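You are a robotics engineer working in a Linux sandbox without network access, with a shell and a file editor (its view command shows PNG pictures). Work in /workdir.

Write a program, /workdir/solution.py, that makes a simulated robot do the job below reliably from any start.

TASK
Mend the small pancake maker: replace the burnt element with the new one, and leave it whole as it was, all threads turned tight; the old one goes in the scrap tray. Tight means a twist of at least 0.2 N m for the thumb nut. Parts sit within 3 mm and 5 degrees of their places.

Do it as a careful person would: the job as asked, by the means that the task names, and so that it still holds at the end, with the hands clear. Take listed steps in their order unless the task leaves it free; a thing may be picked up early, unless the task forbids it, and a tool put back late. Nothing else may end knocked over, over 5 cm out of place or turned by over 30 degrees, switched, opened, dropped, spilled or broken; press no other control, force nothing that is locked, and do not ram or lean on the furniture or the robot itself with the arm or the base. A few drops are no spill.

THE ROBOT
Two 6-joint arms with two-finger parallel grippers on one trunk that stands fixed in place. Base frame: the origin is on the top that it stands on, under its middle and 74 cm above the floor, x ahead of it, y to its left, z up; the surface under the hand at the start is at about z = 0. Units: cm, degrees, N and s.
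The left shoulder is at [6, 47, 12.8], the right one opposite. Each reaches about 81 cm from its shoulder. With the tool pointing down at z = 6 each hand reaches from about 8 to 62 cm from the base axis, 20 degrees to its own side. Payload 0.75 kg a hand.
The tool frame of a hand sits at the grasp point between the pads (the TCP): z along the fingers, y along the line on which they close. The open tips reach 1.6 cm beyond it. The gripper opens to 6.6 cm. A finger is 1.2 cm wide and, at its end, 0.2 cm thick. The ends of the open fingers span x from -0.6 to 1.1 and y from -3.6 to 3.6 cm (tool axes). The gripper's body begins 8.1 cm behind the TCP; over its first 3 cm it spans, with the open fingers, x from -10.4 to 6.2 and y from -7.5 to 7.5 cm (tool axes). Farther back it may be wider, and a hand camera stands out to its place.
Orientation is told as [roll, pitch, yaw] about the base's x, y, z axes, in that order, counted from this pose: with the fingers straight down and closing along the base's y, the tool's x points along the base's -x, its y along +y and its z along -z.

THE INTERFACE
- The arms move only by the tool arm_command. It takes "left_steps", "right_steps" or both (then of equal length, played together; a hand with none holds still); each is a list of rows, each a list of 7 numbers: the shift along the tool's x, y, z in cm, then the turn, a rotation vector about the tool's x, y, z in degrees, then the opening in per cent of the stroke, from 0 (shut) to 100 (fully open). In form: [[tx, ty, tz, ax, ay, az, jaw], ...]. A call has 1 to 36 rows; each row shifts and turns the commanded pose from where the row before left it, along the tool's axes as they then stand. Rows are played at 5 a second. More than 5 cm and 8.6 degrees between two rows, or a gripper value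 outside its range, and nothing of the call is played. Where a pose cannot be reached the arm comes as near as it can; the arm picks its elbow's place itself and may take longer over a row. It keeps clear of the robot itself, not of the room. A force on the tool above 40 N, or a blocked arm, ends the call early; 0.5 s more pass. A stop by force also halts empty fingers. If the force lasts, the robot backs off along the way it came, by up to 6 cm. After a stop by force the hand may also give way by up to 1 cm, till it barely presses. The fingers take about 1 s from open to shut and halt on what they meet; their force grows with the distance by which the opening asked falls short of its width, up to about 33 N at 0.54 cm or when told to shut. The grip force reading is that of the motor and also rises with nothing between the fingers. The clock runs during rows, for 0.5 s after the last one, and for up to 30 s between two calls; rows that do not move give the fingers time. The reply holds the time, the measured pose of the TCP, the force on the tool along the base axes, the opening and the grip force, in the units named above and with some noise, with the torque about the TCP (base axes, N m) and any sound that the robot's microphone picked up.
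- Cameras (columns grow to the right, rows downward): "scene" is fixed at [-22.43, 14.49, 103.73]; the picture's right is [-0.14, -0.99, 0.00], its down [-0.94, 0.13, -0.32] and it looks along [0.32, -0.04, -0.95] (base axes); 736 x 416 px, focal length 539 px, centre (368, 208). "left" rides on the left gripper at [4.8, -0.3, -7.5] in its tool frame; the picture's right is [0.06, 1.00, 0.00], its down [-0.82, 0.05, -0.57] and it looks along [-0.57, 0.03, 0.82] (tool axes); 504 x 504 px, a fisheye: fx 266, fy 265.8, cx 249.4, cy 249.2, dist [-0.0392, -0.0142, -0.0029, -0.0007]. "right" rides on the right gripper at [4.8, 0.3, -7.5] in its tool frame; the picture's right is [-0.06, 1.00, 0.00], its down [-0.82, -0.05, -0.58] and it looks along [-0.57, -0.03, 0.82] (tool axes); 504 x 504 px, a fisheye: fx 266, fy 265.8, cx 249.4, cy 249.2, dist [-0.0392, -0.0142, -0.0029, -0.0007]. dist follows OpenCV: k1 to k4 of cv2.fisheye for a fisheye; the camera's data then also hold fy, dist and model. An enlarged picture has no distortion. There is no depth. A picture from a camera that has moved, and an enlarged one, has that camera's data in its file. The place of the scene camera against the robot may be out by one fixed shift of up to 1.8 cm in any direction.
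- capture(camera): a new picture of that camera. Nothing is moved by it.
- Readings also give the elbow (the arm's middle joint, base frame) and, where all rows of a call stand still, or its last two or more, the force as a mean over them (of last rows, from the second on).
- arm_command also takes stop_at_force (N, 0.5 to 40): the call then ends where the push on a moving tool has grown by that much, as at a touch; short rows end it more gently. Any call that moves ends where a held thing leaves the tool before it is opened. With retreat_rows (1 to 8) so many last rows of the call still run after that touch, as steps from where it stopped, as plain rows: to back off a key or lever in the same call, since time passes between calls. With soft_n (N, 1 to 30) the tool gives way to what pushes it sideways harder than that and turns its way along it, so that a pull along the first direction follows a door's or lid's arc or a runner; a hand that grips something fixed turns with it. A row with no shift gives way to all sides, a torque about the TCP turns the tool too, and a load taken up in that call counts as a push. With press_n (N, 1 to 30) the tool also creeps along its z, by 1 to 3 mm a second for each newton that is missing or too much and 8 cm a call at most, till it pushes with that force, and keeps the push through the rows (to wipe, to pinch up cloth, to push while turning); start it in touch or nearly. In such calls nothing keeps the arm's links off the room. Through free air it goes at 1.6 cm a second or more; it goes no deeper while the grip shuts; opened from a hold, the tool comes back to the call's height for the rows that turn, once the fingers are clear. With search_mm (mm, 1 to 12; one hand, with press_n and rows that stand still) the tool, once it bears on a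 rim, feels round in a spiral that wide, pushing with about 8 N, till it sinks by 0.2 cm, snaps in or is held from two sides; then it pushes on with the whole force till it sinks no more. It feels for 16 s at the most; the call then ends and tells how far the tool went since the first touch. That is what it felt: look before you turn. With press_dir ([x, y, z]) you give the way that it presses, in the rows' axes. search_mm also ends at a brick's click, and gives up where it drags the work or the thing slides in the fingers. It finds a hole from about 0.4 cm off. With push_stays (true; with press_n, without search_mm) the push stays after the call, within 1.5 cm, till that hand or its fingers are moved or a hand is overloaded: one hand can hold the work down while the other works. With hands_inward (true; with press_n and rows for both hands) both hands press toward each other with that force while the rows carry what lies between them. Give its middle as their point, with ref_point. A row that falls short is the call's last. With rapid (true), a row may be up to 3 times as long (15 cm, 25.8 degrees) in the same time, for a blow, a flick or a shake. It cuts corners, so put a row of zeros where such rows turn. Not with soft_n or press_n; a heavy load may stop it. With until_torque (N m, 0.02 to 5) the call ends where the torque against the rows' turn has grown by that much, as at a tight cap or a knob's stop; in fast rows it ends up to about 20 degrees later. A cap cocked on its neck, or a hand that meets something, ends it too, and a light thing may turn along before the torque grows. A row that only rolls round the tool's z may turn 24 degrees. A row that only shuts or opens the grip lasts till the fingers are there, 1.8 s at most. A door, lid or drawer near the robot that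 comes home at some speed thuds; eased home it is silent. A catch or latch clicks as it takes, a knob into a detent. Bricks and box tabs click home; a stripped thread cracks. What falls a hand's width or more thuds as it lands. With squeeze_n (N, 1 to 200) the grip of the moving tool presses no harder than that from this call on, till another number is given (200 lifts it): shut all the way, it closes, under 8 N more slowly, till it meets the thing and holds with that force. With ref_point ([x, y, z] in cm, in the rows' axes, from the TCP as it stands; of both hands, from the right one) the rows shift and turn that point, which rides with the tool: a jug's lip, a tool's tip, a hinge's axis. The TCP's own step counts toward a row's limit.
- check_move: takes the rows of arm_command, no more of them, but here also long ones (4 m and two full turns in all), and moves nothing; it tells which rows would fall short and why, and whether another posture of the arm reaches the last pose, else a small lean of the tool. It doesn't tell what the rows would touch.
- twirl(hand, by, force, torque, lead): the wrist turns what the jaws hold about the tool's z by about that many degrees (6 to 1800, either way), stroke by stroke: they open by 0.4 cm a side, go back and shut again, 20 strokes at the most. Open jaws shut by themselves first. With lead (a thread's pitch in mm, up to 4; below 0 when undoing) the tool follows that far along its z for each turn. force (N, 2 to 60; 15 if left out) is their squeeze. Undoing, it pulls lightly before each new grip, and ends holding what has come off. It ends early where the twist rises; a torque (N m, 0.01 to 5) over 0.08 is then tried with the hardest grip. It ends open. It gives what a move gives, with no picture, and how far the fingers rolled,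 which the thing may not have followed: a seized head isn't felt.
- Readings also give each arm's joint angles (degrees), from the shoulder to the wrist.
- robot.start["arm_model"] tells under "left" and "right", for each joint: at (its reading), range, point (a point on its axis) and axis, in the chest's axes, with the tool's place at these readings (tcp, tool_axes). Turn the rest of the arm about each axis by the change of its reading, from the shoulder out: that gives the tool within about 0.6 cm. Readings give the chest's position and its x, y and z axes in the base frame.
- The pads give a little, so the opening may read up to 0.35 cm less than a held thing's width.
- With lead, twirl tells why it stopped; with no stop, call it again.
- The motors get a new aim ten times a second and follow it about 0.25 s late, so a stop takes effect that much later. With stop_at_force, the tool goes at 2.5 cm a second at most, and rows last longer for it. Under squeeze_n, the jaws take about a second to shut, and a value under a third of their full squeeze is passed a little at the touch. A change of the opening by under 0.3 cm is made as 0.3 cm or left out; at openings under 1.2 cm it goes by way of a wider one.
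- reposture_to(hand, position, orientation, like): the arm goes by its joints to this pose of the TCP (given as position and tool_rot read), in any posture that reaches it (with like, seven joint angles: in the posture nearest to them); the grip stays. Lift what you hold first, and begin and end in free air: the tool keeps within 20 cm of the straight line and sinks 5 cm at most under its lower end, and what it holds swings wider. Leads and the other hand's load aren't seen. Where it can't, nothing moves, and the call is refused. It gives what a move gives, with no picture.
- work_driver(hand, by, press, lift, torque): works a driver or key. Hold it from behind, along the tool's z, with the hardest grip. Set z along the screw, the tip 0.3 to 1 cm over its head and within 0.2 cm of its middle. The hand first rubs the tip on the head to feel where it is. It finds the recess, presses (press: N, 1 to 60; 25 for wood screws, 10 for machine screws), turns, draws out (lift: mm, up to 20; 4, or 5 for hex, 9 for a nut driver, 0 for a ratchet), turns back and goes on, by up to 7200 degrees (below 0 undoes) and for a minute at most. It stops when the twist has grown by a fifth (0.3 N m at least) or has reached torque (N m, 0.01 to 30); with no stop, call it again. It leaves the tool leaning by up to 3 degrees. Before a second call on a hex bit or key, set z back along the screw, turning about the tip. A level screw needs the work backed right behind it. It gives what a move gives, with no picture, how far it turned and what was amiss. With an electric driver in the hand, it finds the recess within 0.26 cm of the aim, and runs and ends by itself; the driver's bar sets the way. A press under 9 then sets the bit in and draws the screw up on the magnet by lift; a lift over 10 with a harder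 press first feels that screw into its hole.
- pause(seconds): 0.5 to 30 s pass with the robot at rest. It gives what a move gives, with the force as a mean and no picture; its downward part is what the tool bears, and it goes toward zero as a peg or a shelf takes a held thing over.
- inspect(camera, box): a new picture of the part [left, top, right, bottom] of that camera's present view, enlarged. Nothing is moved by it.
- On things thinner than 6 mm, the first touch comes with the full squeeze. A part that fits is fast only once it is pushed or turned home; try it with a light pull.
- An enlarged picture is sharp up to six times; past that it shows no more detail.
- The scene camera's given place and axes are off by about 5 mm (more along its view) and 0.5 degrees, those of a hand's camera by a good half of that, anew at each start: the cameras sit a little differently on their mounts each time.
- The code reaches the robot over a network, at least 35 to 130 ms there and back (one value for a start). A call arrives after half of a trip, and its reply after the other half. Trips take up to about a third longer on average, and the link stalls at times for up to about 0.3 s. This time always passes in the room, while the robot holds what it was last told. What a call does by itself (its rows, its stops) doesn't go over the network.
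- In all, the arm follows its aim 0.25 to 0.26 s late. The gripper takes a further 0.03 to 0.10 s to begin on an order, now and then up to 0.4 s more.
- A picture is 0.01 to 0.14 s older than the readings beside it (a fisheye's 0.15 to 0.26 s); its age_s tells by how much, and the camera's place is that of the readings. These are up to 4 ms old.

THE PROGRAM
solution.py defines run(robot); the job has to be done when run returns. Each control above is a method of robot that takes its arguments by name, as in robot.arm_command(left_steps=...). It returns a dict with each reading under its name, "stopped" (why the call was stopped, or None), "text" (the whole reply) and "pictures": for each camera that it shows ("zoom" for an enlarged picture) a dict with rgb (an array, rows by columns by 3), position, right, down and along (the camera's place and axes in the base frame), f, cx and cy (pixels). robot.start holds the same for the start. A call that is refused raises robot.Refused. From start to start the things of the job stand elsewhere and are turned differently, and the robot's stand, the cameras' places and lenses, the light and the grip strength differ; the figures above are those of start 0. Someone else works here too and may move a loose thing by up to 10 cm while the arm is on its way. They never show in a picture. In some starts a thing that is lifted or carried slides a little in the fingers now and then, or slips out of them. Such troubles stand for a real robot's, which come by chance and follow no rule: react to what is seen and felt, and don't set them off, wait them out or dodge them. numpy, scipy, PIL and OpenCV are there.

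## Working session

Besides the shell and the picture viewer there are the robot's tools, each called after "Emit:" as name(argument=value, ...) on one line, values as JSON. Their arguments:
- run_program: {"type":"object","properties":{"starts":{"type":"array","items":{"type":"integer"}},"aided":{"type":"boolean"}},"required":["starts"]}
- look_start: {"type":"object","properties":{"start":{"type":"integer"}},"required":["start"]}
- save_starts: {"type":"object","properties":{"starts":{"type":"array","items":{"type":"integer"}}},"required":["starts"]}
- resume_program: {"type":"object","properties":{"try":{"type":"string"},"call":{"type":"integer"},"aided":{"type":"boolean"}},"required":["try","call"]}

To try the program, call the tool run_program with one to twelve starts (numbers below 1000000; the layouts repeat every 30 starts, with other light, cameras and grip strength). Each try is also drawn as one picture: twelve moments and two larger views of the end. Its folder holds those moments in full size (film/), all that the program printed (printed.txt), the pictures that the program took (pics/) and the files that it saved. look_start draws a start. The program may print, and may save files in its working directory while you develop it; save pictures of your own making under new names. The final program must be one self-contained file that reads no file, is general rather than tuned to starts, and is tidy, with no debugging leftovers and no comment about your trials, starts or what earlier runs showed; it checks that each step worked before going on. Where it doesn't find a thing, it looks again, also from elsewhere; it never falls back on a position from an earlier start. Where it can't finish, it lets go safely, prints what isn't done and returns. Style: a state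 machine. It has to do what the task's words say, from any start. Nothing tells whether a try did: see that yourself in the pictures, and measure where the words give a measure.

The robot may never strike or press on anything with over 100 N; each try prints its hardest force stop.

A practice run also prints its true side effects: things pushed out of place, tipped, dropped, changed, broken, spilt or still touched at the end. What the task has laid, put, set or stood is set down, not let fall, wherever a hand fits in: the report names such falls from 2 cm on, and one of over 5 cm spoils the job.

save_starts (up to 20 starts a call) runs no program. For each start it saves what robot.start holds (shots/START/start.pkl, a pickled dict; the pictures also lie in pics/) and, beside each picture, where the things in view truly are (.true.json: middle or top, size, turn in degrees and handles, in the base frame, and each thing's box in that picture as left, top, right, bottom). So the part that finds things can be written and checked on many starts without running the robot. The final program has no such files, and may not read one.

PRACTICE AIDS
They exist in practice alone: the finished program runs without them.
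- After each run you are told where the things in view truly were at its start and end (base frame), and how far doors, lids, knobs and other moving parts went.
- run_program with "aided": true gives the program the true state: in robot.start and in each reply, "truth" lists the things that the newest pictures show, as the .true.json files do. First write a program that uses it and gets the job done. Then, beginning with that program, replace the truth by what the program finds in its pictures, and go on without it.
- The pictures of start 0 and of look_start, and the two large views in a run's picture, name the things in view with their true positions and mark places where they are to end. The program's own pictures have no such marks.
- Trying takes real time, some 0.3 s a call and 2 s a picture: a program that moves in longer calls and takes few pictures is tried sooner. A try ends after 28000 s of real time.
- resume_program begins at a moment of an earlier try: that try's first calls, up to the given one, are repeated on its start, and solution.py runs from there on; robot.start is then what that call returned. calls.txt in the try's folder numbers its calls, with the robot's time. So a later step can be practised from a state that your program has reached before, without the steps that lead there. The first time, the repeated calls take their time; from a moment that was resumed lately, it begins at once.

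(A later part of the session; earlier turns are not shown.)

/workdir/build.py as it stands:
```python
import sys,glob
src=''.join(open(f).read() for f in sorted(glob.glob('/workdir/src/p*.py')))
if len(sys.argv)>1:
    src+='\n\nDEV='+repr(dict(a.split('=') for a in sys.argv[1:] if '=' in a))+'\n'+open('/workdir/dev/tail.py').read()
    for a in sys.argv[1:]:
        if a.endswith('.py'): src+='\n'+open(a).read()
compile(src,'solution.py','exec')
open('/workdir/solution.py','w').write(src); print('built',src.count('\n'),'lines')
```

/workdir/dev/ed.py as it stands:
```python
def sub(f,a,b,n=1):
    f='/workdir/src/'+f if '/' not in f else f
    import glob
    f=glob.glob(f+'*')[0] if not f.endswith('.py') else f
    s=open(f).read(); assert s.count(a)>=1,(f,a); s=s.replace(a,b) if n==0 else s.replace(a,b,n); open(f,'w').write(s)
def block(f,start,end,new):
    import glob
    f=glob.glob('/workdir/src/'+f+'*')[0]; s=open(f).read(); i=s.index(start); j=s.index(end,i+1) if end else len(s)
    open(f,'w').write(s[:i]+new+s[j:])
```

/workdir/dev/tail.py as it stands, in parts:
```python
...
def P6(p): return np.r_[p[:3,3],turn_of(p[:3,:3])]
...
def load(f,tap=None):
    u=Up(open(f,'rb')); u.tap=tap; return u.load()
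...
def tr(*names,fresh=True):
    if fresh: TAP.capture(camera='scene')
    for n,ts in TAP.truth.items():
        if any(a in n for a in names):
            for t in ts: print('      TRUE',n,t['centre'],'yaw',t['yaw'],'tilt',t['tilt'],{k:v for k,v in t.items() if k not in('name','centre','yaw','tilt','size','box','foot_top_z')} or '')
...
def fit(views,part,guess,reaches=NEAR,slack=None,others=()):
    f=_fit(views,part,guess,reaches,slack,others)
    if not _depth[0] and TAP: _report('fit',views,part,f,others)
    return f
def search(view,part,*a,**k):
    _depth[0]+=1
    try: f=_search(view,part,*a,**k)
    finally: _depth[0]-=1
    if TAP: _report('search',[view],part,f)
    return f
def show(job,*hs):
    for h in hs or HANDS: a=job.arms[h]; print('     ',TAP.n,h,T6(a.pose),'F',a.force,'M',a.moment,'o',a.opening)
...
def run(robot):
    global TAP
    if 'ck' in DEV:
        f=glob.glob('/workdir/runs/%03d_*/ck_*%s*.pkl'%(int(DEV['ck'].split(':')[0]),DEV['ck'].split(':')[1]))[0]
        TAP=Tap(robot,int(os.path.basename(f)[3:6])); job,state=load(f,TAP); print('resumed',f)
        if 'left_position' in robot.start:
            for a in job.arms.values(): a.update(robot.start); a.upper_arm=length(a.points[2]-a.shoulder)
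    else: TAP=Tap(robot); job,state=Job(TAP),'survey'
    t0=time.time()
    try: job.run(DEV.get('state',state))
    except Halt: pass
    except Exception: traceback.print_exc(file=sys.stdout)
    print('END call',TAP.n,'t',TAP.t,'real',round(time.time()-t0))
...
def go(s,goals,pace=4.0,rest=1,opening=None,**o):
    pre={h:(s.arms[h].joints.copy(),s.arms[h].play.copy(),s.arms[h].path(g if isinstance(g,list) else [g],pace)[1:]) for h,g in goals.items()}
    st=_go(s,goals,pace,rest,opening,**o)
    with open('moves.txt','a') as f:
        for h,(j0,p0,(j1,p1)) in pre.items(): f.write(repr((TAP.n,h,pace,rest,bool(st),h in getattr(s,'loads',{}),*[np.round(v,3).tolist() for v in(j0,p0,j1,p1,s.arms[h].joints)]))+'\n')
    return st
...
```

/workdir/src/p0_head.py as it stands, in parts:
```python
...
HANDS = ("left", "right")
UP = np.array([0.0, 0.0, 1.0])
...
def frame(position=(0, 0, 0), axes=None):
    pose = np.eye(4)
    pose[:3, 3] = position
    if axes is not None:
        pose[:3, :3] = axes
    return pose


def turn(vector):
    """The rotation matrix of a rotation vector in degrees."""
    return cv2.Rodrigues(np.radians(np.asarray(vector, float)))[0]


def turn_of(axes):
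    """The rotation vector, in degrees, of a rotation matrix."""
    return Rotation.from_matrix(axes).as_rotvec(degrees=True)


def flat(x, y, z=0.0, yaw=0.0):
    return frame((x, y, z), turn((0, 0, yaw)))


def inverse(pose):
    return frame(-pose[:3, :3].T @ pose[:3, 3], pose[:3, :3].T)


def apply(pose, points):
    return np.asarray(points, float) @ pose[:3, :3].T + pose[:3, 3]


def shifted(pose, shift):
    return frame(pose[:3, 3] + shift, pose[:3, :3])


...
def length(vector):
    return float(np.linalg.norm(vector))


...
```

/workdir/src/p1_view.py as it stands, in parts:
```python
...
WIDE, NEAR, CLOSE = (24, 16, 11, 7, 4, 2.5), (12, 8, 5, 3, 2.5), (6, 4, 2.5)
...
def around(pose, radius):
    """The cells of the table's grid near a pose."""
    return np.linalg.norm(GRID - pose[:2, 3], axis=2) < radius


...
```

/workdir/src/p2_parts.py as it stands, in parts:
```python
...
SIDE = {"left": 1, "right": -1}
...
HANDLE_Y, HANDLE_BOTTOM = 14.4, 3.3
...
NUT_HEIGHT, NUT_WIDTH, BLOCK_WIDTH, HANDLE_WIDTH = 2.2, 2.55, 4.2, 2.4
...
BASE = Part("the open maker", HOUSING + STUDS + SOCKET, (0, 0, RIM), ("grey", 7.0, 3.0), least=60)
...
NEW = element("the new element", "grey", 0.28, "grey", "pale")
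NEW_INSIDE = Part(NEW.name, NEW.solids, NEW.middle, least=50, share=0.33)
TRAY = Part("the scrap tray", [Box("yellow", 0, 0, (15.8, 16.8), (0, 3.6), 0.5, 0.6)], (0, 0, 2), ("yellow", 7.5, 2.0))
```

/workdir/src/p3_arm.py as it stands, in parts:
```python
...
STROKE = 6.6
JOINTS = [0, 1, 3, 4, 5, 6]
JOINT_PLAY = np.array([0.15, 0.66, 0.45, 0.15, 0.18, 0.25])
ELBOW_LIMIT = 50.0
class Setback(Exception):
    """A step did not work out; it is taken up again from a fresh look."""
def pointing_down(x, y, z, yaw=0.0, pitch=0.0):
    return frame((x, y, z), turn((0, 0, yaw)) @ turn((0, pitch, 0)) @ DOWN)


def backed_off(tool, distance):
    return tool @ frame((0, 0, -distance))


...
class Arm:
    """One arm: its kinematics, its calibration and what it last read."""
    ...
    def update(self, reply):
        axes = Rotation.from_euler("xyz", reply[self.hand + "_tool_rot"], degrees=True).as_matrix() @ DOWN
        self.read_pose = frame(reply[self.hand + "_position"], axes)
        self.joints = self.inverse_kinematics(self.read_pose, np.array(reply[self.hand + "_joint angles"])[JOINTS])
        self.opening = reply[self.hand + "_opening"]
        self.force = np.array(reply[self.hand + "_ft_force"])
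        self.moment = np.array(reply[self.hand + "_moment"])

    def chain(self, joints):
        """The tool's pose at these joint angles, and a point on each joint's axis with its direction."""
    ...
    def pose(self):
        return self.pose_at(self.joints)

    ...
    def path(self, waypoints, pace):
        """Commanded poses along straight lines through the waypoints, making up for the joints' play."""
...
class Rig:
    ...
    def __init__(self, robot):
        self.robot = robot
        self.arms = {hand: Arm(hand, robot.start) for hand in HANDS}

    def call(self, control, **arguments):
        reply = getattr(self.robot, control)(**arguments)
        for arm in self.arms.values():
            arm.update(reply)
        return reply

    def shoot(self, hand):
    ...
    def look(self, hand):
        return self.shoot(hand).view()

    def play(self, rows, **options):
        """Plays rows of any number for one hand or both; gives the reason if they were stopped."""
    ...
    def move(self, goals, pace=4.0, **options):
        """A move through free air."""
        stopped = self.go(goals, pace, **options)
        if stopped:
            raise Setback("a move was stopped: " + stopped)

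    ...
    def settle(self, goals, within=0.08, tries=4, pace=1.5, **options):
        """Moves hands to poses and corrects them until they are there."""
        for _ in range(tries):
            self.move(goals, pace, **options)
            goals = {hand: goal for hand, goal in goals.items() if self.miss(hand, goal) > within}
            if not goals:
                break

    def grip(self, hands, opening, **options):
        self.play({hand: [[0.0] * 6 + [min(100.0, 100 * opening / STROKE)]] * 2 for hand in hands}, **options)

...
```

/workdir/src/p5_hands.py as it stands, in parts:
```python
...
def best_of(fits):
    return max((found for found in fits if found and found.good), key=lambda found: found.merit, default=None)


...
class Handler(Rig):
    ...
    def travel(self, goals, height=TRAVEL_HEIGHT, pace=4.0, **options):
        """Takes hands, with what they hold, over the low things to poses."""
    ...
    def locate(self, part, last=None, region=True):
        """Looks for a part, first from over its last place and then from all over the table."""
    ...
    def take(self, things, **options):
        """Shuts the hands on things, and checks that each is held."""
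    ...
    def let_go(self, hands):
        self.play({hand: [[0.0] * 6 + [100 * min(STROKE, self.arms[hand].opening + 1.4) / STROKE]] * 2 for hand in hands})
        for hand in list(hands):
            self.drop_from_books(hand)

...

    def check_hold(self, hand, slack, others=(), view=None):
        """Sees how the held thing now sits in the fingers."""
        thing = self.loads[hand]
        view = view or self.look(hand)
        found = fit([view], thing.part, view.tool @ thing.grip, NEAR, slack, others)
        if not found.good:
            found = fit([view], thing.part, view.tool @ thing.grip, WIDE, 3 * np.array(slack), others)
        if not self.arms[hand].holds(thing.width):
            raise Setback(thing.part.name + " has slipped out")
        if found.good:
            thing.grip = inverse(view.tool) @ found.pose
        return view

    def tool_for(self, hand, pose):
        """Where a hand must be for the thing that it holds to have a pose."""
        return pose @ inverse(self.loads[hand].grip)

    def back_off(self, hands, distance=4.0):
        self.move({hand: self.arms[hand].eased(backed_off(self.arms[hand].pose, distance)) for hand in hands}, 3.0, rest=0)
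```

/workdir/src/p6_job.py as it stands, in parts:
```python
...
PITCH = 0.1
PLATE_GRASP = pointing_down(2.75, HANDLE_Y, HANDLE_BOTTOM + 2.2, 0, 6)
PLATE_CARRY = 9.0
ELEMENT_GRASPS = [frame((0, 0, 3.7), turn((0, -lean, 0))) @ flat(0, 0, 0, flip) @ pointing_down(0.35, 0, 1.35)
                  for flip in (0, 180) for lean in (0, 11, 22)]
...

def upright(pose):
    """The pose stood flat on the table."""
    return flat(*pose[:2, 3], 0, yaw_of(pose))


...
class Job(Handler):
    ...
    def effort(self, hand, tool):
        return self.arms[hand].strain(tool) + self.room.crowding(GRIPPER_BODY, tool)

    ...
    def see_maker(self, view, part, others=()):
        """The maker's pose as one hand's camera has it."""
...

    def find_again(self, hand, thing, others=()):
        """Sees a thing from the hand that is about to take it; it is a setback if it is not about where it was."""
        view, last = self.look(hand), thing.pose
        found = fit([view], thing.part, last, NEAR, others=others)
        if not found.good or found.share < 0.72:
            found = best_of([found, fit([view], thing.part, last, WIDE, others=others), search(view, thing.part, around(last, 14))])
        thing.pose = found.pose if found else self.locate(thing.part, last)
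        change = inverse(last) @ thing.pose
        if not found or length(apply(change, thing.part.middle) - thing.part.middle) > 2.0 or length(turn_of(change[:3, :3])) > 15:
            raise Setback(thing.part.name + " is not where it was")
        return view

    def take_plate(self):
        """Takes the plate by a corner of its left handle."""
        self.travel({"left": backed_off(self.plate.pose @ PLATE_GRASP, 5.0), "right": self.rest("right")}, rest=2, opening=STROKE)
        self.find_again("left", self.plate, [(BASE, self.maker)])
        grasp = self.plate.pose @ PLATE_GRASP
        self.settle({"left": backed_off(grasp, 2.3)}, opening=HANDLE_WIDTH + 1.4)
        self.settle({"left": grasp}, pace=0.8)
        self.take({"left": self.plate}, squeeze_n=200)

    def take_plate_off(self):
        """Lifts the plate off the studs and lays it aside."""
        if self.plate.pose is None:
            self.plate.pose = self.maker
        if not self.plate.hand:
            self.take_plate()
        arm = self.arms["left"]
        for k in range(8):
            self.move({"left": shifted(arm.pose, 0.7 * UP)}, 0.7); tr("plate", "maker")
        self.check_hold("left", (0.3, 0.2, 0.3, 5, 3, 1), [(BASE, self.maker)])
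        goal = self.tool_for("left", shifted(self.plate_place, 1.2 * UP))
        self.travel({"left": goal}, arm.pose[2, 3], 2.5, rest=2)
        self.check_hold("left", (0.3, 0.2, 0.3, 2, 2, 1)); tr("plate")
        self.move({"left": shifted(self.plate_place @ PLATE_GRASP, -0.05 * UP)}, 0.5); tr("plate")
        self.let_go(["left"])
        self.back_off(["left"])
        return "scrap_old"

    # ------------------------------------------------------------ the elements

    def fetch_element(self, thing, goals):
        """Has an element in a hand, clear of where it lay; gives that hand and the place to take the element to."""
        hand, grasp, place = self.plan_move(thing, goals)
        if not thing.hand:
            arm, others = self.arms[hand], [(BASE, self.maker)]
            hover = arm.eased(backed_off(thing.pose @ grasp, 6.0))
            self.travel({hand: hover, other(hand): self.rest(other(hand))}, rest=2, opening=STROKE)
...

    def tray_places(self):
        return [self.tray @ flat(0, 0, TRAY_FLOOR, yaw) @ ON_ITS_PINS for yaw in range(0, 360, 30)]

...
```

Emit:
resume_program(try="020_start18", call=324, aided=true)

```text
start 18: the program ran to its end; ended at 475 s after 18 calls; force stops 0; side effects: none; picture: runs/021_start18/film.png
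truly, at the start (base frame, cm): well plate middle [27.0, 11.0, 4.2], turned -90.0 degrees; new element middle [6.7, -22.5, 1.5], turned -59.0 degrees; thumb nut middle [27.0, 21.4, 6.0], turned -90.0 degrees; thumb nut middle [27.0, 0.6, 6.0], turned -90.0 degrees; scrap tray top [37.0, -16.5, 0.4], turned -90.0 degrees; leaflet middle [51.8, 19.7, 13.3], turned -84.0 degrees; scrap tray middle [37.0, -16.5, 1.8], turned -90.0 degrees; card insert middle [20.0, -16.0, 1.4], turned -90.0 degrees; small pancake maker middle [26.8, 11.0, 2.9], turned -90.0 degrees
truly, at the end (base frame, cm): well plate middle [13.0, 24.9, 0.9], turned -148.0 degrees; new element middle [26.9, 11.5, 2.9], turned -90.0 degrees; thumb nut middle [31.1, 35.0, 1.1], turned -163.0 degrees; thumb nut middle [32.9, -1.1, 1.1], turned 176.0 degrees; burnt element middle [37.3, -16.7, 1.9], turned 90.0 degrees; scrap tray top [37.0, -16.5, 0.4], turned -90.0 degrees; small pancake maker middle [26.9, 11.5, 2.9], turned -89.0 degrees; card insert middle [20.0, -16.0, 1.4], turned -90.0 degrees; scrap tray middle [37.0, -16.5, 1.8], turned -90.0 degrees; leaflet middle [51.8, 19.7, 13.3], turned -84.0 degrees
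resumed /workdir/runs/020_start18/ck_324_put_plate_on.pkl
== put_plate_on at call 324 t 456
grip [  0.24   0.     4.48  -1.29 -11.71  -0.81]
   (325) fit BASE: [26.93 11.73  0.    0.04  0.34  0.93] mid [26.96 11.73  4.48] share 0.80 n 141
None [ 0.4   0.07  6.54 -0.02  0.1   0.59] [ 0.4 -0.9  1.4]
[]
5 [ 0.42  0.03  6.34 -0.11 -0.    0.71] [ 0.1 -0.3  5.4]
      TRUE new element [26.9, 11.4, 3.1] yaw -90.0 tilt 0 
[]
10 [ 0.43  0.02  6.33 -0.21 -0.01  0.71] [-1.6  2.8 13. ]
      TRUE new element [26.9, 11.4, 3.0] yaw -90.0 tilt 0 
[]
15 [ 0.43  0.01  6.33 -0.31 -0.01  0.71] [-3.2  1.6 16.3]
      TRUE new element [26.9, 11.4, 3.0] yaw -90.0 tilt 0 
[]
20 [ 0.43 -0.02  6.33 -0.51 -0.11  0.71] [-4.   5.1 20.9]
      TRUE new element [26.9, 11.4, 3.0] yaw -90.0 tilt 0 
   [337 471.2] arm_command 6 {'press_n': 28} l:[27.86, 11.62, 5.7] F[-6.4, 8.9, 30.5] M[0.51, 0.34, -0.01] o1.64  ['heard: snap']
['heard: snap']
28 [ 0.41 -0.02  6.2  -0.8  -0.32  0.73] [-6.4  8.9 30.5]
      TRUE new element [26.9, 11.5, 2.9] yaw -90.0 tilt 0 
   (341) fit BASE: [26.85 11.7   0.01 -0.15  0.29  1.  ] mid [26.87 11.71  4.49] share 0.88 n 188
   (341) fit NEW_INSIDE: [26.87 11.74  0.03  0.37 -0.15 -0.27] mid [26.86 11.72  3.63] share 0.28 n 65 BAD
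seated [ 0.03  0.04  0.02  0.53 -0.44 -1.27]
      TRUE new element [26.9, 11.5, 2.9] yaw -90.0 tilt 0 
      TRUE small pancake maker [26.9, 11.5, 2.9] yaw -89.0 tilt 0 
END call 342 t 474.3 real 28
```

```bash
cd /workdir; grep -h -o "g[0-9.]*" runs/00[245]*/printed.txt | sort | uniq -c | sort -k1 -n | tail -5; python3 - <<'EOF'
import pickle
s=pickle.load(open('/workdir/shots/3/start.pkl','rb')); print([k for k in s]); print(s['text'][:1500])
EOF
```

```text
      1 g26.4
      2 g0.1
     10 g0.0
     79 g
['stopped', 'text', 't', 'left_position', 'left_tool_rot', 'left_ft_force', 'left_moment', 'left_opening', 'left_grip_force', 'left_joint angles', 'left_elbow', 'right_position', 'right_tool_rot', 'right_ft_force', 'right_moment', 'right_opening', 'right_grip_force', 'right_joint angles', 'right_elbow', 'chest position', 'chest axes', 'pictures', 'arm_model']
t: 0.0
left_position: [28.76, 1.93, 22.06]
left_tool_rot: [1.0, 0.4, -0.3]
left_ft_force: [0.2, 0.8, -0.9]
left_moment: [-0.02, 0.0, 0.04]
left_opening: 6.6
left_grip_force: 0.0
left_joint angles: [63.2, 34.6, 0.0, 40.0, 0.0, 106.5, 62.9]
left_elbow: [15.9, 27.39, 34.09]
right_position: [32.54, -26.22, 26.96]
right_tool_rot: [-0.5, 0.6, 0.1]
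right_ft_force: [0.4, -0.1, -0.5]
right_moment: [0.0, -0.02, -0.02]
right_opening: 6.6
right_grip_force: 0.0
right_joint angles: [38.1, -3.3, 0.0, 85.9, 0.0, 98.2, 38.0]
right_elbow: [9.31, -44.39, 43.11]
chest position: [-0.0, 0.0, 12.8]
chest axes: [[1.0, 0.0, 0.0], [0.0, 1.0, 0.0], [0.0, 0.0, 1.0]]
```

```bash
cd /workdir; cat > /tmp/t.py <<'EOF'
def dev_survey(self):
    self.move({h:pointing_down(24,14*SIDE[h],18) for h in HANDS},4.5,rest=2)
    cmd={h:a.joints+a.play for h,a in self.arms.items()}
    sg=np.array([1,1,-1,1,1,1.])
    for n in (4,1):
      out={h:[] for h in HANDS}
      for k,d in enumerate((1,-1,1,-1,1)):
        rows={}; j0={h:a.joints.copy() for h,a in self.arms.items()}
        for h,a in self.arms.items():
            ps=[a.chain(cmd[h]+d*3*sg*s)[0] for s in np.linspace(0,1,n+1 if n>1 else 16)]; cmd[h]=cmd[h]+d*3*sg
            rows[h]=[[*s[:3,3],*turn_of(s[:3,:3]),100.0] for s in (inverse(p)@q for p,q in zip(ps,ps[1:]))]+[[0.0]*6+[100.0]]*2
        self.play(rows)
        if k:
            for h,a in self.arms.items(): out[h].append((3-(a.joints-j0[h])*d*sg)/2)
      for h in HANDS: print('PLAY',n,h,np.mean(out[h],axis=0),np.std(out[h],axis=0))
    r=self.call('arm_command',left_steps=[[0.0]*7]*8,right_steps=[[0.0]*7]*8); print('GRIP',r['left_grip_force'],r['right_grip_force'],r['left_opening'])
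EOF
python3 build.py /tmp/t.py
```

```text
built 1465 lines
```

Emit:
run_program(starts=[18,0,2,3,5,7,9,11], aided=true)

```text
start 18: the program ran to its end; ended at 34 s after 12 calls; force stops 0; side effects: none; picture: runs/022_start18/film.png
truly, at the start (base frame, cm): well plate middle [27.0, 11.0, 4.2], turned -90.0 degrees; new element middle [6.7, -22.5, 1.5], turned -59.0 degrees; thumb nut middle [27.0, 21.4, 6.0], turned -90.0 degrees; thumb nut middle [27.0, 0.6, 6.0], turned -90.0 degrees; scrap tray top [37.0, -16.5, 0.4], turned -90.0 degrees; leaflet middle [51.8, 19.7, 13.3], turned -84.0 degrees; scrap tray middle [37.0, -16.5, 1.8], turned -90.0 degrees; card insert middle [20.0, -16.0, 1.4], turned -90.0 degrees; small pancake maker middle [26.8, 11.0, 2.9], turned -90.0 degrees
truly, at the end (base frame, cm): well plate middle [27.0, 11.0, 4.2], turned -90.0 degrees; new element middle [6.7, -22.5, 1.5], turned -59.0 degrees; thumb nut middle [27.0, 21.4, 6.0], turned -90.0 degrees; thumb nut middle [27.0, 0.6, 6.0], turned -90.0 degrees; scrap tray top [37.0, -16.5, 0.4], turned -90.0 degrees; small pancake maker middle [26.8, 11.0, 2.9], turned -90.0 degrees; card insert middle [20.0, -16.0, 1.4], turned -90.0 degrees; scrap tray middle [37.0, -16.5, 1.8], turned -90.0 degrees; leaflet middle [51.8, 19.7, 13.3], turned -84.0 degrees
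== survey at call 0 t 0
PLAY 4 left [0.02 0.59 0.33 0.26 0.13 0.1 ] [0.04 0.04 0.05 0.03 0.06 0.06]
PLAY 4 right [0.08 0.58 0.41 0.19 0.09 0.2 ] [0.05 0.03 0.05 0.07 0.04 0.08]
PLAY 1 left [0.02 0.66 0.42 0.24 0.21 0.12] [0.02 0.03 0.02 0.05 0.04 0.05]
PLAY 1 right [0.1  0.63 0.42 0.34 0.11 0.02] [0.02 0.07 0.05 0.06 0.07 0.03]
GRIP 25.5 25.4 0.0
END call 12 t 34.2 real 29

start 0: the program ran to its end; ended at 34 s after 12 calls; force stops 0; side effects: none; picture: runs/022_start0/film.png
truly, at the start (base frame, cm): well plate middle [27.0, 11.0, 4.2], turned -90.0 degrees; new element middle [0.6, -13.9, 1.5], turned -58.0 degrees; thumb nut middle [27.0, 21.4, 6.0], turned -90.0 degrees; thumb nut middle [27.0, 0.6, 6.0], turned -90.0 degrees; scrap tray top [37.0, -16.5, 0.4], turned -90.0 degrees; leaflet middle [51.4, 27.4, 13.3], turned -91.0 degrees; small pancake maker middle [26.8, 11.0, 2.9], turned -90.0 degrees; card insert middle [20.0, -16.0, 1.4], turned -90.0 degrees; scrap tray middle [37.0, -16.5, 1.8], turned -90.0 degrees
truly, at the end (base frame, cm): well plate middle [27.0, 11.0, 4.2], turned -90.0 degrees; new element middle [0.6, -13.9, 1.5], turned -58.0 degrees; thumb nut middle [27.0, 21.4, 6.0], turned -90.0 degrees; thumb nut middle [27.0, 0.6, 6.0], turned -90.0 degrees; scrap tray top [37.0, -16.5, 0.4], turned -90.0 degrees; small pancake maker middle [26.8, 11.0, 2.9], turned -90.0 degrees; card insert middle [20.0, -16.0, 1.4], turned -90.0 degrees; scrap tray middle [37.0, -16.5, 1.8], turned -90.0 degrees; leaflet middle [51.4, 27.4, 13.3], turned -91.0 degrees
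== survey at call 0 t 0
PLAY 4 left [0.14 0.78 0.55 0.2  0.34 0.27] [0.07 0.03 0.04 0.03 0.05 0.07]
PLAY 4 right [-0.01  0.67  0.37  0.35  0.26  0.15] [0.02 0.02 0.04 0.03 0.03 0.02]
PLAY 1 left [0.17 0.73 0.47 0.28 0.29 0.17] [0.05 0.04 0.04 0.04 0.04 0.06]
PLAY 1 right [0.1  0.69 0.4  0.26 0.28 0.17] [0.09 0.02 0.01 0.09 0.02 0.18]
GRIP 26.0 23.4 0.0
END call 12 t 34.4 real 27

start 2: the program ran to its end; ended at 33 s after 12 calls; force stops 0; side effects: none; picture: runs/022_start2/film.png
truly, at the start (base frame, cm): well plate middle [32.0, 6.0, 4.2], turned -90.0 degrees; new element middle [4.3, -21.6, 1.5], turned 81.0 degrees; thumb nut middle [32.0, 16.4, 6.0], turned -90.0 degrees; thumb nut middle [32.0, -4.4, 6.0], turned -90.0 degrees; scrap tray top [42.0, -21.5, 0.4], turned -90.0 degrees; small pancake maker middle [31.8, 6.0, 2.9], turned -90.0 degrees; scrap tray middle [42.0, -21.5, 1.8], turned -90.0 degrees; leaflet middle [53.8, 17.6, 13.3], turned -92.0 degrees; card insert middle [12.6, -17.8, 1.4], turned -96.0 degrees
truly, at the end (base frame, cm): well plate middle [32.0, 6.0, 4.2], turned -90.0 degrees; new element middle [4.3, -21.6, 1.5], turned 81.0 degrees; thumb nut middle [32.0, 16.4, 6.0], turned -90.0 degrees; thumb nut middle [32.0, -4.4, 6.0], turned -90.0 degrees; scrap tray top [42.0, -21.5, 0.4], turned -90.0 degrees; card insert middle [12.6, -17.8, 1.4], turned -96.0 degrees; small pancake maker middle [31.8, 6.0, 2.9], turned -90.0 degrees; scrap tray middle [42.0, -21.5, 1.8], turned -90.0 degrees; leaflet middle [53.8, 17.6, 13.3], turned -92.0 degrees
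== survey at call 0 t 0
PLAY 4 left [ 0.15  0.51  0.24  0.18 -0.02  0.25] [0.06 0.07 0.07 0.05 0.06 0.05]
PLAY 4 right [0.11 0.54 0.39 0.18 0.25 0.08] [0.04 0.07 0.08 0.04 0.06 0.02]
PLAY 1 left [0.14 0.62 0.41 0.18 0.2  0.1 ] [0.05 0.08 0.04 0.08 0.05 0.11]
PLAY 1 right [0.27 0.73 0.49 0.06 0.29 0.18] [0.06 0.07 0.1  0.05 0.12 0.09]
GRIP 25.4 26.0 0.0
END call 12 t 33.4 real 25

start 3: the program ran to its end; ended at 34 s after 12 calls; force stops 0; side effects: none; picture: runs/022_start3/film.png
truly, at the start (base frame, cm): well plate middle [32.0, -4.0, 4.2], turned -90.0 degrees; new element middle [11.1, -28.5, 1.5], turned 171.0 degrees; thumb nut middle [32.0, 6.4, 6.0], turned -90.0 degrees; thumb nut middle [32.0, -14.4, 6.0], turned -90.0 degrees; scrap tray top [42.0, -31.5, 0.4], turned -90.0 degrees; small pancake maker middle [31.8, -4.0, 2.9], turned -90.0 degrees; scrap tray middle [42.0, -31.5, 1.8], turned -90.0 degrees; card insert middle [13.1, -19.1, 1.4], turned -61.0 degrees; leaflet middle [58.5, 12.5, 13.3], turned -100.0 degrees
truly, at the end (base frame, cm): well plate middle [32.0, -4.0, 4.2], turned -90.0 degrees; new element middle [11.1, -28.5, 1.5], turned 171.0 degrees; thumb nut middle [32.0, 6.4, 6.0], turned -90.0 degrees; thumb nut middle [32.0, -14.4, 6.0], turned -90.0 degrees; scrap tray top [42.0, -31.5, 0.4], turned -90.0 degrees; card insert middle [13.1, -19.1, 1.4], turned -61.0 degrees; small pancake maker middle [31.8, -4.0, 2.9], turned -90.0 degrees; scrap tray middle [42.0, -31.5, 1.8], turned -90.0 degrees; leaflet middle [58.5, 12.5, 13.3], turned -100.0 degrees
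== survey at call 0 t 0
PLAY 4 left [0.08 0.68 0.53 0.23 0.24 0.12] [0.01 0.01 0.02 0.04 0.03 0.02]
PLAY 4 right [0.08 0.61 0.5  0.23 0.23 0.09] [0.05 0.04 0.03 0.06 0.05 0.15]
PLAY 1 left [ 0.11  0.6   0.42  0.28  0.13 -0.02] [0.04 0.07 0.09 0.08 0.1  0.07]
PLAY 1 right [0.12 0.65 0.48 0.17 0.23 0.06] [0.03 0.08 0.07 0.08 0.06 0.05]
GRIP 25.7 26.3 0.0
END call 12 t 34.0 real 27

start 5: the program ran to its end; ended at 34 s after 12 calls; force stops 0; side effects: none; picture: runs/022_start5/film.png
truly, at the start (base frame, cm): well plate middle [27.0, 6.0, 4.2], turned -90.0 degrees; new element middle [12.2, -23.4, 2.1], turned -73.0 degrees; thumb nut middle [27.0, 16.4, 6.0], turned -90.0 degrees; thumb nut middle [27.0, -4.4, 6.0], turned -90.0 degrees; scrap tray top [37.0, -21.5, 0.4], turned -90.0 degrees; leaflet middle [51.9, 10.7, 13.3], turned -83.0 degrees; scrap tray middle [37.0, -21.5, 1.8], turned -90.0 degrees; small pancake maker middle [26.8, 6.0, 2.9], turned -90.0 degrees; card insert middle [12.4, -23.4, 1.4], turned -73.0 degrees
truly, at the end (base frame, cm): well plate middle [27.0, 6.0, 4.2], turned -90.0 degrees; new element middle [12.2, -23.4, 2.1], turned -73.0 degrees; thumb nut middle [27.0, 16.4, 6.0], turned -90.0 degrees; thumb nut middle [27.0, -4.4, 6.0], turned -90.0 degrees; scrap tray top [37.0, -21.5, 0.4], turned -90.0 degrees; small pancake maker middle [26.8, 6.0, 2.9], turned -90.0 degrees; card insert middle [12.4, -23.4, 1.4], turned -73.0 degrees; scrap tray middle [37.0, -21.5, 1.8], turned -90.0 degrees; leaflet middle [51.9, 10.7, 13.3], turned -83.0 degrees
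== survey at call 0 t 0
PLAY 4 left [0.08 0.59 0.46 0.07 0.14 0.19] [0.12 0.07 0.08 0.03 0.11 0.13]
PLAY 4 right [0.18 0.6  0.38 0.1  0.17 0.25] [0.07 0.05 0.09 0.05 0.13 0.11]
PLAY 1 left [0.03 0.64 0.48 0.22 0.21 0.02] [0.02 0.07 0.1  0.09 0.11 0.07]
PLAY 1 right [ 0.07  0.59  0.35  0.18  0.25 -0.06] [0.02 0.06 0.09 0.07 0.09 0.03]
GRIP 23.3 23.6 0.0
END call 12 t 34.1 real 27

start 7: the program ran to its end; ended at 34 s after 12 calls; force stops 0; side effects: none; picture: runs/022_start7/film.png
truly, at the start (base frame, cm): well plate middle [17.0, 6.0, 4.2], turned -90.0 degrees; new element middle [4.4, -23.1, 2.1], turned -105.0 degrees; thumb nut middle [17.0, 16.4, 6.0], turned -90.0 degrees; thumb nut middle [17.0, -4.4, 6.0], turned -90.0 degrees; scrap tray top [27.0, -21.5, 0.4], turned -90.0 degrees; leaflet middle [42.9, 18.4, 13.3], turned -103.0 degrees; scrap tray middle [27.0, -21.5, 1.8], turned -90.0 degrees; small pancake maker middle [16.8, 6.0, 2.9], turned -90.0 degrees; card insert middle [4.6, -23.2, 1.4], turned -105.0 degrees
truly, at the end (base frame, cm): well plate middle [17.0, 6.0, 4.2], turned -90.0 degrees; new element middle [4.4, -23.1, 2.1], turned -105.0 degrees; thumb nut middle [17.0, 16.4, 6.0], turned -90.0 degrees; thumb nut middle [17.0, -4.4, 6.0], turned -90.0 degrees; scrap tray top [27.0, -21.5, 0.4], turned -90.0 degrees; small pancake maker middle [16.8, 6.0, 2.9], turned -90.0 degrees; scrap tray middle [27.0, -21.5, 1.8], turned -90.0 degrees; card insert middle [4.6, -23.2, 1.4], turned -105.0 degrees; leaflet middle [42.9, 18.4, 13.3], turned -103.0 degrees
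== survey at call 0 t 0
PLAY 4 left [0.15 0.59 0.48 0.13 0.27 0.28] [0.08 0.05 0.08 0.06 0.1  0.08]
PLAY 4 right [0.16 0.61 0.37 0.14 0.18 0.28] [0.04 0.1  0.11 0.04 0.07 0.05]
PLAY 1 left [0.05 0.6  0.27 0.32 0.14 0.11] [0.05 0.03 0.07 0.08 0.06 0.04]
PLAY 1 right [0.13 0.67 0.39 0.23 0.17 0.21] [0.04 0.05 0.07 0.08 0.09 0.09]
GRIP 25.6 25.8 0.0
END call 12 t 33.5 real 26

start 9: the program ran to its end; ended at 34 s after 12 calls; force stops 0; side effects: none; picture: runs/022_start9/film.png
truly, at the start (base frame, cm): well plate middle [27.0, 11.0, 4.2], turned -90.0 degrees; new element middle [17.7, -19.0, 2.1], turned -67.0 degrees; thumb nut middle [27.0, 21.4, 6.0], turned -90.0 degrees; thumb nut middle [27.0, 0.6, 6.0], turned -90.0 degrees; scrap tray top [37.0, -16.5, 0.4], turned -90.0 degrees; scrap tray middle [37.0, -16.5, 1.8], turned -90.0 degrees; small pancake maker middle [26.8, 11.0, 2.9], turned -90.0 degrees; leaflet middle [50.6, 15.6, 13.3], turned -94.0 degrees; card insert middle [17.9, -18.9, 1.4], turned -67.0 degrees
truly, at the end (base frame, cm): well plate middle [27.0, 11.0, 4.2], turned -90.0 degrees; new element middle [17.7, -19.0, 2.1], turned -67.0 degrees; thumb nut middle [27.0, 21.4, 6.0], turned -90.0 degrees; thumb nut middle [27.0, 0.6, 6.0], turned -90.0 degrees; scrap tray top [37.0, -16.5, 0.4], turned -90.0 degrees; small pancake maker middle [26.8, 11.0, 2.9], turned -90.0 degrees; card insert middle [17.9, -18.9, 1.4], turned -67.0 degrees; scrap tray middle [37.0, -16.5, 1.8], turned -90.0 degrees; leaflet middle [50.6, 15.6, 13.3], turned -94.0 degrees
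== survey at call 0 t 0
PLAY 4 left [0.09 0.62 0.36 0.31 0.13 0.13] [0.07 0.09 0.13 0.04 0.13 0.07]
PLAY 4 right [0.01 0.69 0.46 0.26 0.29 0.12] [0.04 0.06 0.08 0.05 0.09 0.02]
PLAY 1 left [ 0.08  0.68  0.45  0.3   0.27 -0.01] [0.02 0.06 0.07 0.03 0.05 0.07]
PLAY 1 right [-0.04  0.66  0.38  0.28  0.3  -0.06] [0.07 0.07 0.05 0.02 0.06 0.04]
GRIP 26.3 26.0 0.0
END call 12 t 33.5 real 27

start 11: the program ran to its end; ended at 34 s after 12 calls; force stops 0; side effects: none; picture: runs/022_start11/film.png
truly, at the start (base frame, cm): well plate middle [17.0, 11.0, 4.2], turned -90.0 degrees; new element middle [4.9, -22.9, 1.3], turned -23.0 degrees; thumb nut middle [17.0, 21.4, 6.0], turned -90.0 degrees; thumb nut middle [17.0, 0.6, 6.0], turned -90.0 degrees; scrap tray top [27.0, -16.5, 0.4], turned -90.0 degrees; leaflet middle [44.9, 24.8, 13.3], turned -92.0 degrees; scrap tray middle [27.0, -16.5, 1.8], turned -90.0 degrees; small pancake maker middle [16.8, 11.0, 2.9], turned -90.0 degrees; card insert middle [9.5, -14.5, 1.4], turned -85.0 degrees
truly, at the end (base frame, cm): well plate middle [17.0, 11.0, 4.2], turned -90.0 degrees; new element middle [4.9, -22.9, 1.3], turned -23.0 degrees; thumb nut middle [17.0, 21.4, 6.0], turned -90.0 degrees; thumb nut middle [17.0, 0.6, 6.0], turned -90.0 degrees; scrap tray top [27.0, -16.5, 0.4], turned -90.0 degrees; small pancake maker middle [16.8, 11.0, 2.9], turned -90.0 degrees; scrap tray middle [27.0, -16.5, 1.8], turned -90.0 degrees; card insert middle [9.5, -14.5, 1.4], turned -85.0 degrees; leaflet middle [44.9, 24.8, 13.3], turned -92.0 degrees
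== survey at call 0 t 0
PLAY 4 left [0.01 0.6  0.38 0.19 0.2  0.11] [0.05 0.11 0.13 0.03 0.1  0.06]
PLAY 4 right [0.05 0.53 0.32 0.18 0.12 0.19] [0.09 0.02 0.07 0.11 0.04 0.07]
PLAY 1 left [0.04 0.66 0.46 0.35 0.26 0.15] [0.08 0.06 0.07 0.11 0.02 0.07]
PLAY 1 right [0.17 0.7  0.53 0.15 0.26 0.13] [0.04 0.05 0.05 0.04 0.1  0.07]
GRIP 24.6 25.2 0.0
END call 12 t 34.3 real 26
```

```bash
cd /workdir; ls -l --time-style=full-iso runs/022_start*/printed.txt runs/022_start*/ck* | awk '{print $7,$9}'; nproc; grep -h "^==\|END" runs/014_start18/printed.txt runs/016_start18/printed.txt
```

```text
11:10:33.256725390 runs/022_start0/ck_000_survey.pkl
11:11:00.432724169 runs/022_start0/printed.txt
11:10:50.361282735 runs/022_start11/ck_000_survey.pkl
11:11:16.412723452 runs/022_start11/printed.txt
11:10:34.485401662 runs/022_start18/ck_000_survey.pkl
11:11:03.460724033 runs/022_start18/printed.txt
11:10:49.992724638 runs/022_start2/ck_000_survey.pkl
11:11:14.708723528 runs/022_start2/printed.txt
11:10:53.164724496 runs/022_start3/ck_000_survey.pkl
11:11:20.152723284 runs/022_start3/printed.txt
11:10:34.173396831 runs/022_start5/ck_000_survey.pkl
11:11:01.408724125 runs/022_start5/printed.txt
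11:10:53.240842151 runs/022_start7/ck_000_survey.pkl
11:11:19.140723329 runs/022_start7/printed.txt
11:10:32.405747310 runs/022_start9/ck_000_survey.pkl
11:10:59.800724198 runs/022_start9/printed.txt
2
== survey at call 0 t 0
== plan_places at call 17 t 13
== undo_nuts at call 18 t 13
== park_nuts at call 52 t 107
== take_plate_off at call 60 t 118
END call 60 t 118.0 real 212
== take_plate_off at call 60 t 118
== take_plate_off at call 60 t 118
== take_plate_off at call 89 t 148
== take_plate_off at call 116 t 189
== take_plate_off at call 143 t 231
== take_plate_off at call 167 t 266
== take_plate_off at call 187 t 297
== scrap_old at call 218 t 324
== scrap_old at call 230 t 340
== scrap_old at call 248 t 361
== fit_new at call 264 t 385
== fit_new at call 280 t 408
== plug_in at call 293 t 424
END call 293 t 423.6 real 409
```

```bash
cd /workdir; python3 - <<'EOF'
import sys; sys.path.insert(0,'dev')
from ed import *
sub('p3','JOINT_PLAY = np.array([0.15, 0.66, 0.45, 0.15, 0.18, 0.25])','JOINT_PLAY = np.array([0.09, 0.63, 0.42, 0.22, 0.2, 0.13])')
sub('p2','least=50, share=0.33)','least=45, share=0.2)')
block('p6','PLATE_GRASP =','ELEMENT_GRASPS','''PLATE_GRASPS = {hand: pointing_down(2.75, SIDE[hand] * HANDLE_Y, HANDLE_BOTTOM + 2.2, 0, 6) for hand in HANDS}
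PLATE_GRASP = PLATE_GRASPS["left"]
PLATE_SAG, PLATE_LIFT = 8.0, 3.8
PLATE_WATCH = pointing_down(-1, -13, 13.5)
''')
sub('p6','''def upright(pose):''','''def about(point, vector):
    """A turn about a point."""
    return frame(point, turn(vector)) @ inverse(frame(point))


def drooping(angle):
    """The plate with its far end hanging lower than the handle by which it is held."""
    return about((0, HANDLE_Y, 4.2), (angle, 0, 0))


def upright(pose):''')
block('p6','    def find_again(','    # ------------------------------------------------------------ the elements','''    def find_again(self, hand, thing, others=()):
        """Sees a thing from the hand that is about to take it; it is a setback if it is not about where it was."""
        view, last = self.look(hand), thing.pose
        found = fit([view], thing.part, last, NEAR, others=others)
        if not found.good or found.share < 0.72:
            found = best_of([found, fit([view], thing.part, last, WIDE, others=others), search(view, thing.part, around(last, 14))])
        thing.pose = found.pose if found else self.locate(thing.part, last)
        if thing is self.plate:
            thing.pose = min(thing.pose, thing.pose @ flat(0, 0, 0, 180), key=lambda pose: self.effort("left", pose @ PLATE_GRASP)
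                             + 0.02 * length(turn_of((inverse(last) @ pose)[:3, :3])))
        change = inverse(last) @ thing.pose
        if not found or length(apply(change, thing.part.middle) - thing.part.middle) > 2.0 or length(turn_of(change[:3, :3])) > 15:
            raise Setback(thing.part.name + " is not where it was")
        return view

    def take_plate(self):
        """Has the plate level in the left hand, held by a corner of its handle; the right one helps it off the studs."""
        if not self.plate.hand:
            hands = HANDS if length((self.plate.pose - self.maker)[:2, 3]) < 1.0 else ["left"]
            self.travel({"right": self.rest("right")} | {hand: backed_off(self.plate.pose @ PLATE_GRASPS[hand], 5.0) for hand in hands},
                        rest=2, opening=STROKE)
            grasps = {}
            for hand in hands[::-1]:
                self.find_again(hand, self.plate, [(BASE, self.maker)])
                grasps[hand] = self.plate.pose @ PLATE_GRASPS[hand]
            self.settle({hand: backed_off(grasp, 2.5) for hand, grasp in grasps.items()}, 0.15, opening=HANDLE_WIDTH + 1.4)
            self.settle(grasps, pace=0.8)
            self.grip(hands, 0, squeeze_n=200)
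            self.take({"left": self.plate})
            lifted = {hand: shifted(self.arms[hand].pose, 3.0 * UP) for hand in hands}
            propped = self.tool_for("left", shifted(self.plate.pose, 3.0 * UP) @ drooping(-PLATE_SAG))
            self.move(lifted | {"left": propped}, 0.4); tr("plate", "maker")
            self.plate.grip = self.plate.grip @ drooping(PLATE_SAG)
            if "right" in hands:
                self.let_go(["right"])
                self.back_off(["right"]); tr("plate", "maker")
        self.check_hold("left", (0.3, 0.2, 0.3, 4, 3, 1), [(BASE, self.maker)])
        held = self.arms["left"].pose @ self.plate.grip
        self.move({"left": self.tool_for("left", shifted(upright(held), max(held[2, 3], PLATE_LIFT) * UP))}, 1.5); tr("plate")

    def take_plate_off(self):
        """Lifts the plate off the studs and lays it aside."""
        self.plate.pose = self.maker if self.plate.pose is None else self.plate.pose
        self.take_plate()
        self.travel({"left": self.tool_for("left", shifted(self.plate_place, 1.5 * UP))}, self.arms["left"].pose[2, 3], 2.5, rest=2)
        self.check_hold("left", (0.3, 0.2, 0.3, 2, 2, 1)); tr("plate")
        self.move({"left": self.tool_for("left", self.plate_place @ drooping(0.7 * PLATE_SAG))}, 0.5); tr("plate"); show(self, "left")
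        self.let_go(["left"])
        self.back_off(["left"])
        self.plate.pose = self.plate_place
        return "scrap_old"

''')
sub('p6','''    def tray_places(self):''','''    def plug_in(self):
        """Lines the new element's pins up with the socket, lets them in and lets go."""
        hand = self.new.hand
        if not hand:
            return "fit_new"
        self.travel({hand: self.tool_for(hand, shifted(self.maker @ self.socket_turn, 3.0 * UP))}, 10.5, 3.0, rest=2)
        for height in (2.2, 1.7, 1.4):
            view = self.look(hand)
            home = self.see_maker(view, BASE, [(NEW, view.tool @ self.new.grip)]) @ self.socket_turn
            self.check_hold(hand, (0.2, 0.1, 0.2, 1, 3, 1), [(BASE, self.maker)], view, NEW_INSIDE)
            print("rel", P6(inverse(home) @ view.tool @ self.new.grip))
            self.move({hand: self.tool_for(hand, shifted(home, height * UP))}, 0.4, rest=2)
        if not self.let_down(hand, home, (1.0, 0.6)) and not self.feel_way(hand, home, 0.7):
            raise Setback("the pins do not go into the socket")
        self.let_down(hand, home, (0.3,))
        self.let_go([hand])
        self.back_off([hand], 3.5)
        self.presser = hand
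        return "press_home"

    def press_home(self):
        """Presses on the element's block with the fingertips till it snaps in."""
        hand = self.presser
        arm = self.arms[hand]
        yaw = min((0, 180), key=lambda yaw: length(turn_of((inverse(arm.pose) @ self.maker @ pointing_down(0, 0, 0, yaw))[:3, :3])))
        press = flat(0, 0, 0, yaw) @ pointing_down(0.35, 0, 6.5)
        snapped = False
        for force in (28, 33, 38, None):
            self.travel({hand: self.maker @ backed_off(press, 2.0)}, rest=2, opening=STROKE)
            view = self.look(hand)
            maker = self.see_maker(view, BASE, [(NEW, self.maker @ self.socket_turn)])
            found = fit([view], NEW_INSIDE, shifted(maker @ self.socket_turn, 0.1 * UP), CLOSE, (0.1, 0.1, 0.3, 2, 2, 2), [(BASE, maker)])
            proud = (inverse(maker) @ found.pose)[2, 3]
            print("proud", proud); tr("new")
            if not found.good or proud > 0.8:
                self.new.pose = self.locate(NEW, self.maker)
                return "fit_new"
            if snapped or force is None and proud < 0.1:
                self.back_off([hand])
                return "put_plate_on"
            if force is None:
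                raise Setback("the new element does not snap in")
            self.move({hand: maker @ backed_off(press, 1.2)}, 1.0, opening=2.0, rest=3)
            self.move({hand: maker @ press}, 0.3)
            self.heard = ""
            for _ in range(6):
                self.go({hand: shifted(arm.pose, -0.03 * min(force - arm.force[2], 16) * UP)}, 0.2, rest=2)
                show(self, hand)
                snapped = "snap" in self.heard
                if snapped or arm.force[2] > force - 1:
                    break

    def tray_places(self):''')
sub('p5','''    def check_hold(self, hand, slack, others=(), view=None):
        """Sees how the held thing now sits in the fingers."""
        thing = self.loads[hand]
        view = view or self.look(hand)
        found = fit([view], thing.part, view.tool @ thing.grip, NEAR, slack, others)
        if not found.good:
            found = fit([view], thing.part, view.tool @ thing.grip, WIDE, 3 * np.array(slack), others)
''','''    def check_hold(self, hand, slack, others=(), view=None, part=None):
        """Sees how the held thing now sits in the fingers."""
        thing = self.loads[hand]
        view, part = view or self.look(hand), part or thing.part
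        found = fit([view], part, view.tool @ thing.grip, NEAR, slack, others)
        if not found.good:
            found = fit([view], part, view.tool @ thing.grip, WIDE, 3 * np.array(slack), others)
''')
sub('p5','''    def back_off(''','''    def height_over(self, hand, place):
        return (inverse(place) @ self.arms[hand].pose @ self.loads[hand].grip)[2, 3]

    def let_down(self, hand, place, heights):
        """Lowers the held thing over a place, step by step; tells whether it got as far as it should."""
        for height in heights:
            self.move({hand: self.tool_for(hand, shifted(place, height * UP))}, 0.2, rest=2)
            print("down", height, P6(inverse(place) @ self.arms[hand].pose @ self.loads[hand].grip), self.arms[hand].force)
            if self.height_over(hand, place) > height + 0.25:
                return False
        return True

    def feel_way(self, hand, place, height):
        """Feels round with the held thing where it has caught on a rim; tells whether it sank to a height."""
        down = -self.arms[hand].pose[2, :3]
        self.play({hand: [[0.0] * 7] * 2}, press_n=8, search_mm=3, press_dir=down.tolist())
        return self.height_over(hand, place) < height

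    def back_off(''')
sub('p3','''        self.arms = {hand: Arm(hand, robot.start) for hand in HANDS}
''','''        self.arms = {hand: Arm(hand, robot.start) for hand in HANDS}
        self.heard = ""
''')
sub('p3','''            arm.update(reply)
        return reply''','''            arm.update(reply)
        self.heard += "".join(line for line in reply["text"].splitlines() if line.startswith("heard"))
        return reply''')
sub('dev/tail.py',"print('resumed',f)","print('resumed',f); job.__dict__.setdefault('heard','')")
EOF
python3 build.py ck=14:take_plate_off stop=put_plate_on
```

```text
built 1545 lines
```

Emit:
resume_program(try="014_start18", call=60, aided=true)

```text
start 18: the program ran to its end; ended at 145 s after 17 calls; force stops 0; side effects: none; picture: runs/023_start18/film.png
truly, at the start (base frame, cm): well plate middle [27.0, 11.0, 4.2], turned -90.0 degrees; new element middle [6.7, -22.5, 1.5], turned -59.0 degrees; thumb nut middle [27.0, 21.4, 6.0], turned -90.0 degrees; thumb nut middle [27.0, 0.6, 6.0], turned -90.0 degrees; scrap tray top [37.0, -16.5, 0.4], turned -90.0 degrees; leaflet middle [51.8, 19.7, 13.3], turned -84.0 degrees; scrap tray middle [37.0, -16.5, 1.8], turned -90.0 degrees; card insert middle [20.0, -16.0, 1.4], turned -90.0 degrees; small pancake maker middle [26.8, 11.0, 2.9], turned -90.0 degrees
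truly, at the end (base frame, cm): well plate middle [26.9, 10.9, 4.2], turned -91.0 degrees; new element middle [6.7, -22.5, 1.5], turned -59.0 degrees; thumb nut middle [31.1, 35.0, 1.1], turned -163.0 degrees; thumb nut middle [32.9, -1.1, 1.1], turned 176.0 degrees; scrap tray top [37.0, -16.5, 0.4], turned -90.0 degrees; small pancake maker middle [26.7, 10.9, 2.9], turned -91.0 degrees; card insert middle [20.0, -16.0, 1.4], turned -90.0 degrees; scrap tray middle [37.0, -16.5, 1.8], turned -90.0 degrees; leaflet middle [51.8, 19.7, 13.3], turned -84.0 degrees
-0.03] o6.57 r:[25.16, -3.24, 10.86] F[1.4, 4.8, -0.6] M[-0.07, -0.03, 0.0] o6.57 stopped in row 27 (left hand): the arm was blocked (arm near ['left hand out of reach, approached as far as the arm can: row 27 (row 27: the arm would meet the other arm; short by 2.5 cm and 0.0 degrees)', 'right hand out of reach, approached as far as the arm can: row 27 (row 27: the arm would meet the other arm; short by 2.3 cm and 0.0 degrees)']
take_plate_off: a move was stopped: stopped in row 27 (left hand): the arm was blocked (arm near the other arm); the commanded pose is now the measured one
== take_plate_off at call 67 t 132
   [68 133.4] arm_command 11 {} l:[18.46, 6.76, 11.2] F[-2.7, 2.9, 0.1] M[0.08, -0.12, -0.06] o6.57 r:[23.35, -2.17, 11.47] F[0.3, -4.6, -0.8] M[-0.02, 0.1, 0.03] o6.57  ['left hand out of reach, approached as far as the arm can: row 4 (row 4: the arm would meet the other arm; short by 0.5 cm and 0.0 degrees)']
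take_plate_off: a move was stopped: out of reach
== take_plate_off at call 70 t 136
   [71 137.5] arm_command 10 {} l:[18.37, 6.9, 11.16] F[-2.1, 16.4, -0.7] M[-1.42, -0.05, 0.01] o6.57 r:[23.67, -1.87, 11.48] F[-0.5, -16.7, -1.0] M[1.22, 0.01, 0.62] o6.57  ['left hand out of reach, approached as far as the arm can: row 3 (row 3: the arm would meet the other arm; short by 2.5 cm and 0.0 degrees)', 'right hand out of reach, approached as far as the arm can: row 3 (row 3: the arm would meet the other arm; short by 2.4 cm and 0.0 degrees)']
take_plate_off: a move was stopped: out of reach
== take_plate_off at call 73 t 140
   [74 141.1] arm_command 10 {} l:[18.42, 6.89, 11.14] F[-1.0, 11.3, -1.4] M[-0.76, 0.03, 0.13] o6.57 r:[23.64, -1.48, 11.32] F[2.0, -2.7, 1.1] M[0.79, -0.02, 0.41] o6.57  ['left hand out of reach, approached as far as the arm can: row 3 (row 3: the arm would meet the other arm; short by 3.1 cm and 0.0 degrees)']
take_plate_off: a move was stopped: out of reach
== take_plate_off at call 76 t 143
   [77 144.8] arm_command 10 {} l:[18.45, 6.76, 11.12] F[-2.1, 19.9, 0.8] M[-1.77, 0.04, 0.07] o6.57 r:[23.7, -1.62, 11.33] F[-0.1, -17.4, -3.3] M[1.62, -0.17, 0.81] o6.57  ['left hand out of reach, approached as far as the arm can: row 3 (row 3: the arm would meet the other arm; short by 2.9 cm and 0.0 degrees)', 'right hand out of reach, approached as far as the arm can: row 3 (row 3: the arm would meet the other arm; short by 3.1 cm and 0.0 degrees)']
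take_plate_off: a move was stopped: out of reach
END call 77 t 144.8 real 26
```

```bash
cd /workdir; head -12 runs/023_start18/printed.txt | cut -c1-220
```

```text
resumed /workdir/runs/014_start18/ck_060_take_plate_off.pkl
== take_plate_off at call 60 t 118
   (62) fit PLATE: [26.72 11.   -0.26 -0.87 -0.34 -1.19] mid [26.69 11.07  4.22] share 0.83 n 88
take_plate_off: the plate is not where it was
== take_plate_off at call 64 t 124
   [65 129.6] arm_command 33 {} l:[21.38, 10.6, 10.28] F[1.6, -3.4, 0.5] M[0.14, 0.01, -0.03] o6.57 r:[25.16, -3.24, 10.86] F[1.4, 4.8, -0.6] M[-0.07, -0.03, 0.0] o6.57 stopped in row 27 (left hand): the arm was blocked 
take_plate_off: a move was stopped: stopped in row 27 (left hand): the arm was blocked (arm near the other arm); the commanded pose is now the measured one
== take_plate_off at call 67 t 132
   [68 133.4] arm_command 11 {} l:[18.46, 6.76, 11.2] F[-2.7, 2.9, 0.1] M[0.08, -0.12, -0.06] o6.57 r:[23.35, -2.17, 11.47] F[0.3, -4.6, -0.8] M[-0.02, 0.1, 0.03] o6.57  ['left hand out of reach, approached as far as the
take_plate_off: a move was stopped: out of reach
== take_plate_off at call 70 t 136
   [71 137.5] arm_command 10 {} l:[18.37, 6.9, 11.16] F[-2.1, 16.4, -0.7] M[-1.42, -0.05, 0.01] o6.57 r:[23.67, -1.87, 11.48] F[-0.5, -16.7, -1.0] M[1.22, 0.01, 0.62] o6.57  ['left hand out of reach, approached as far as
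```

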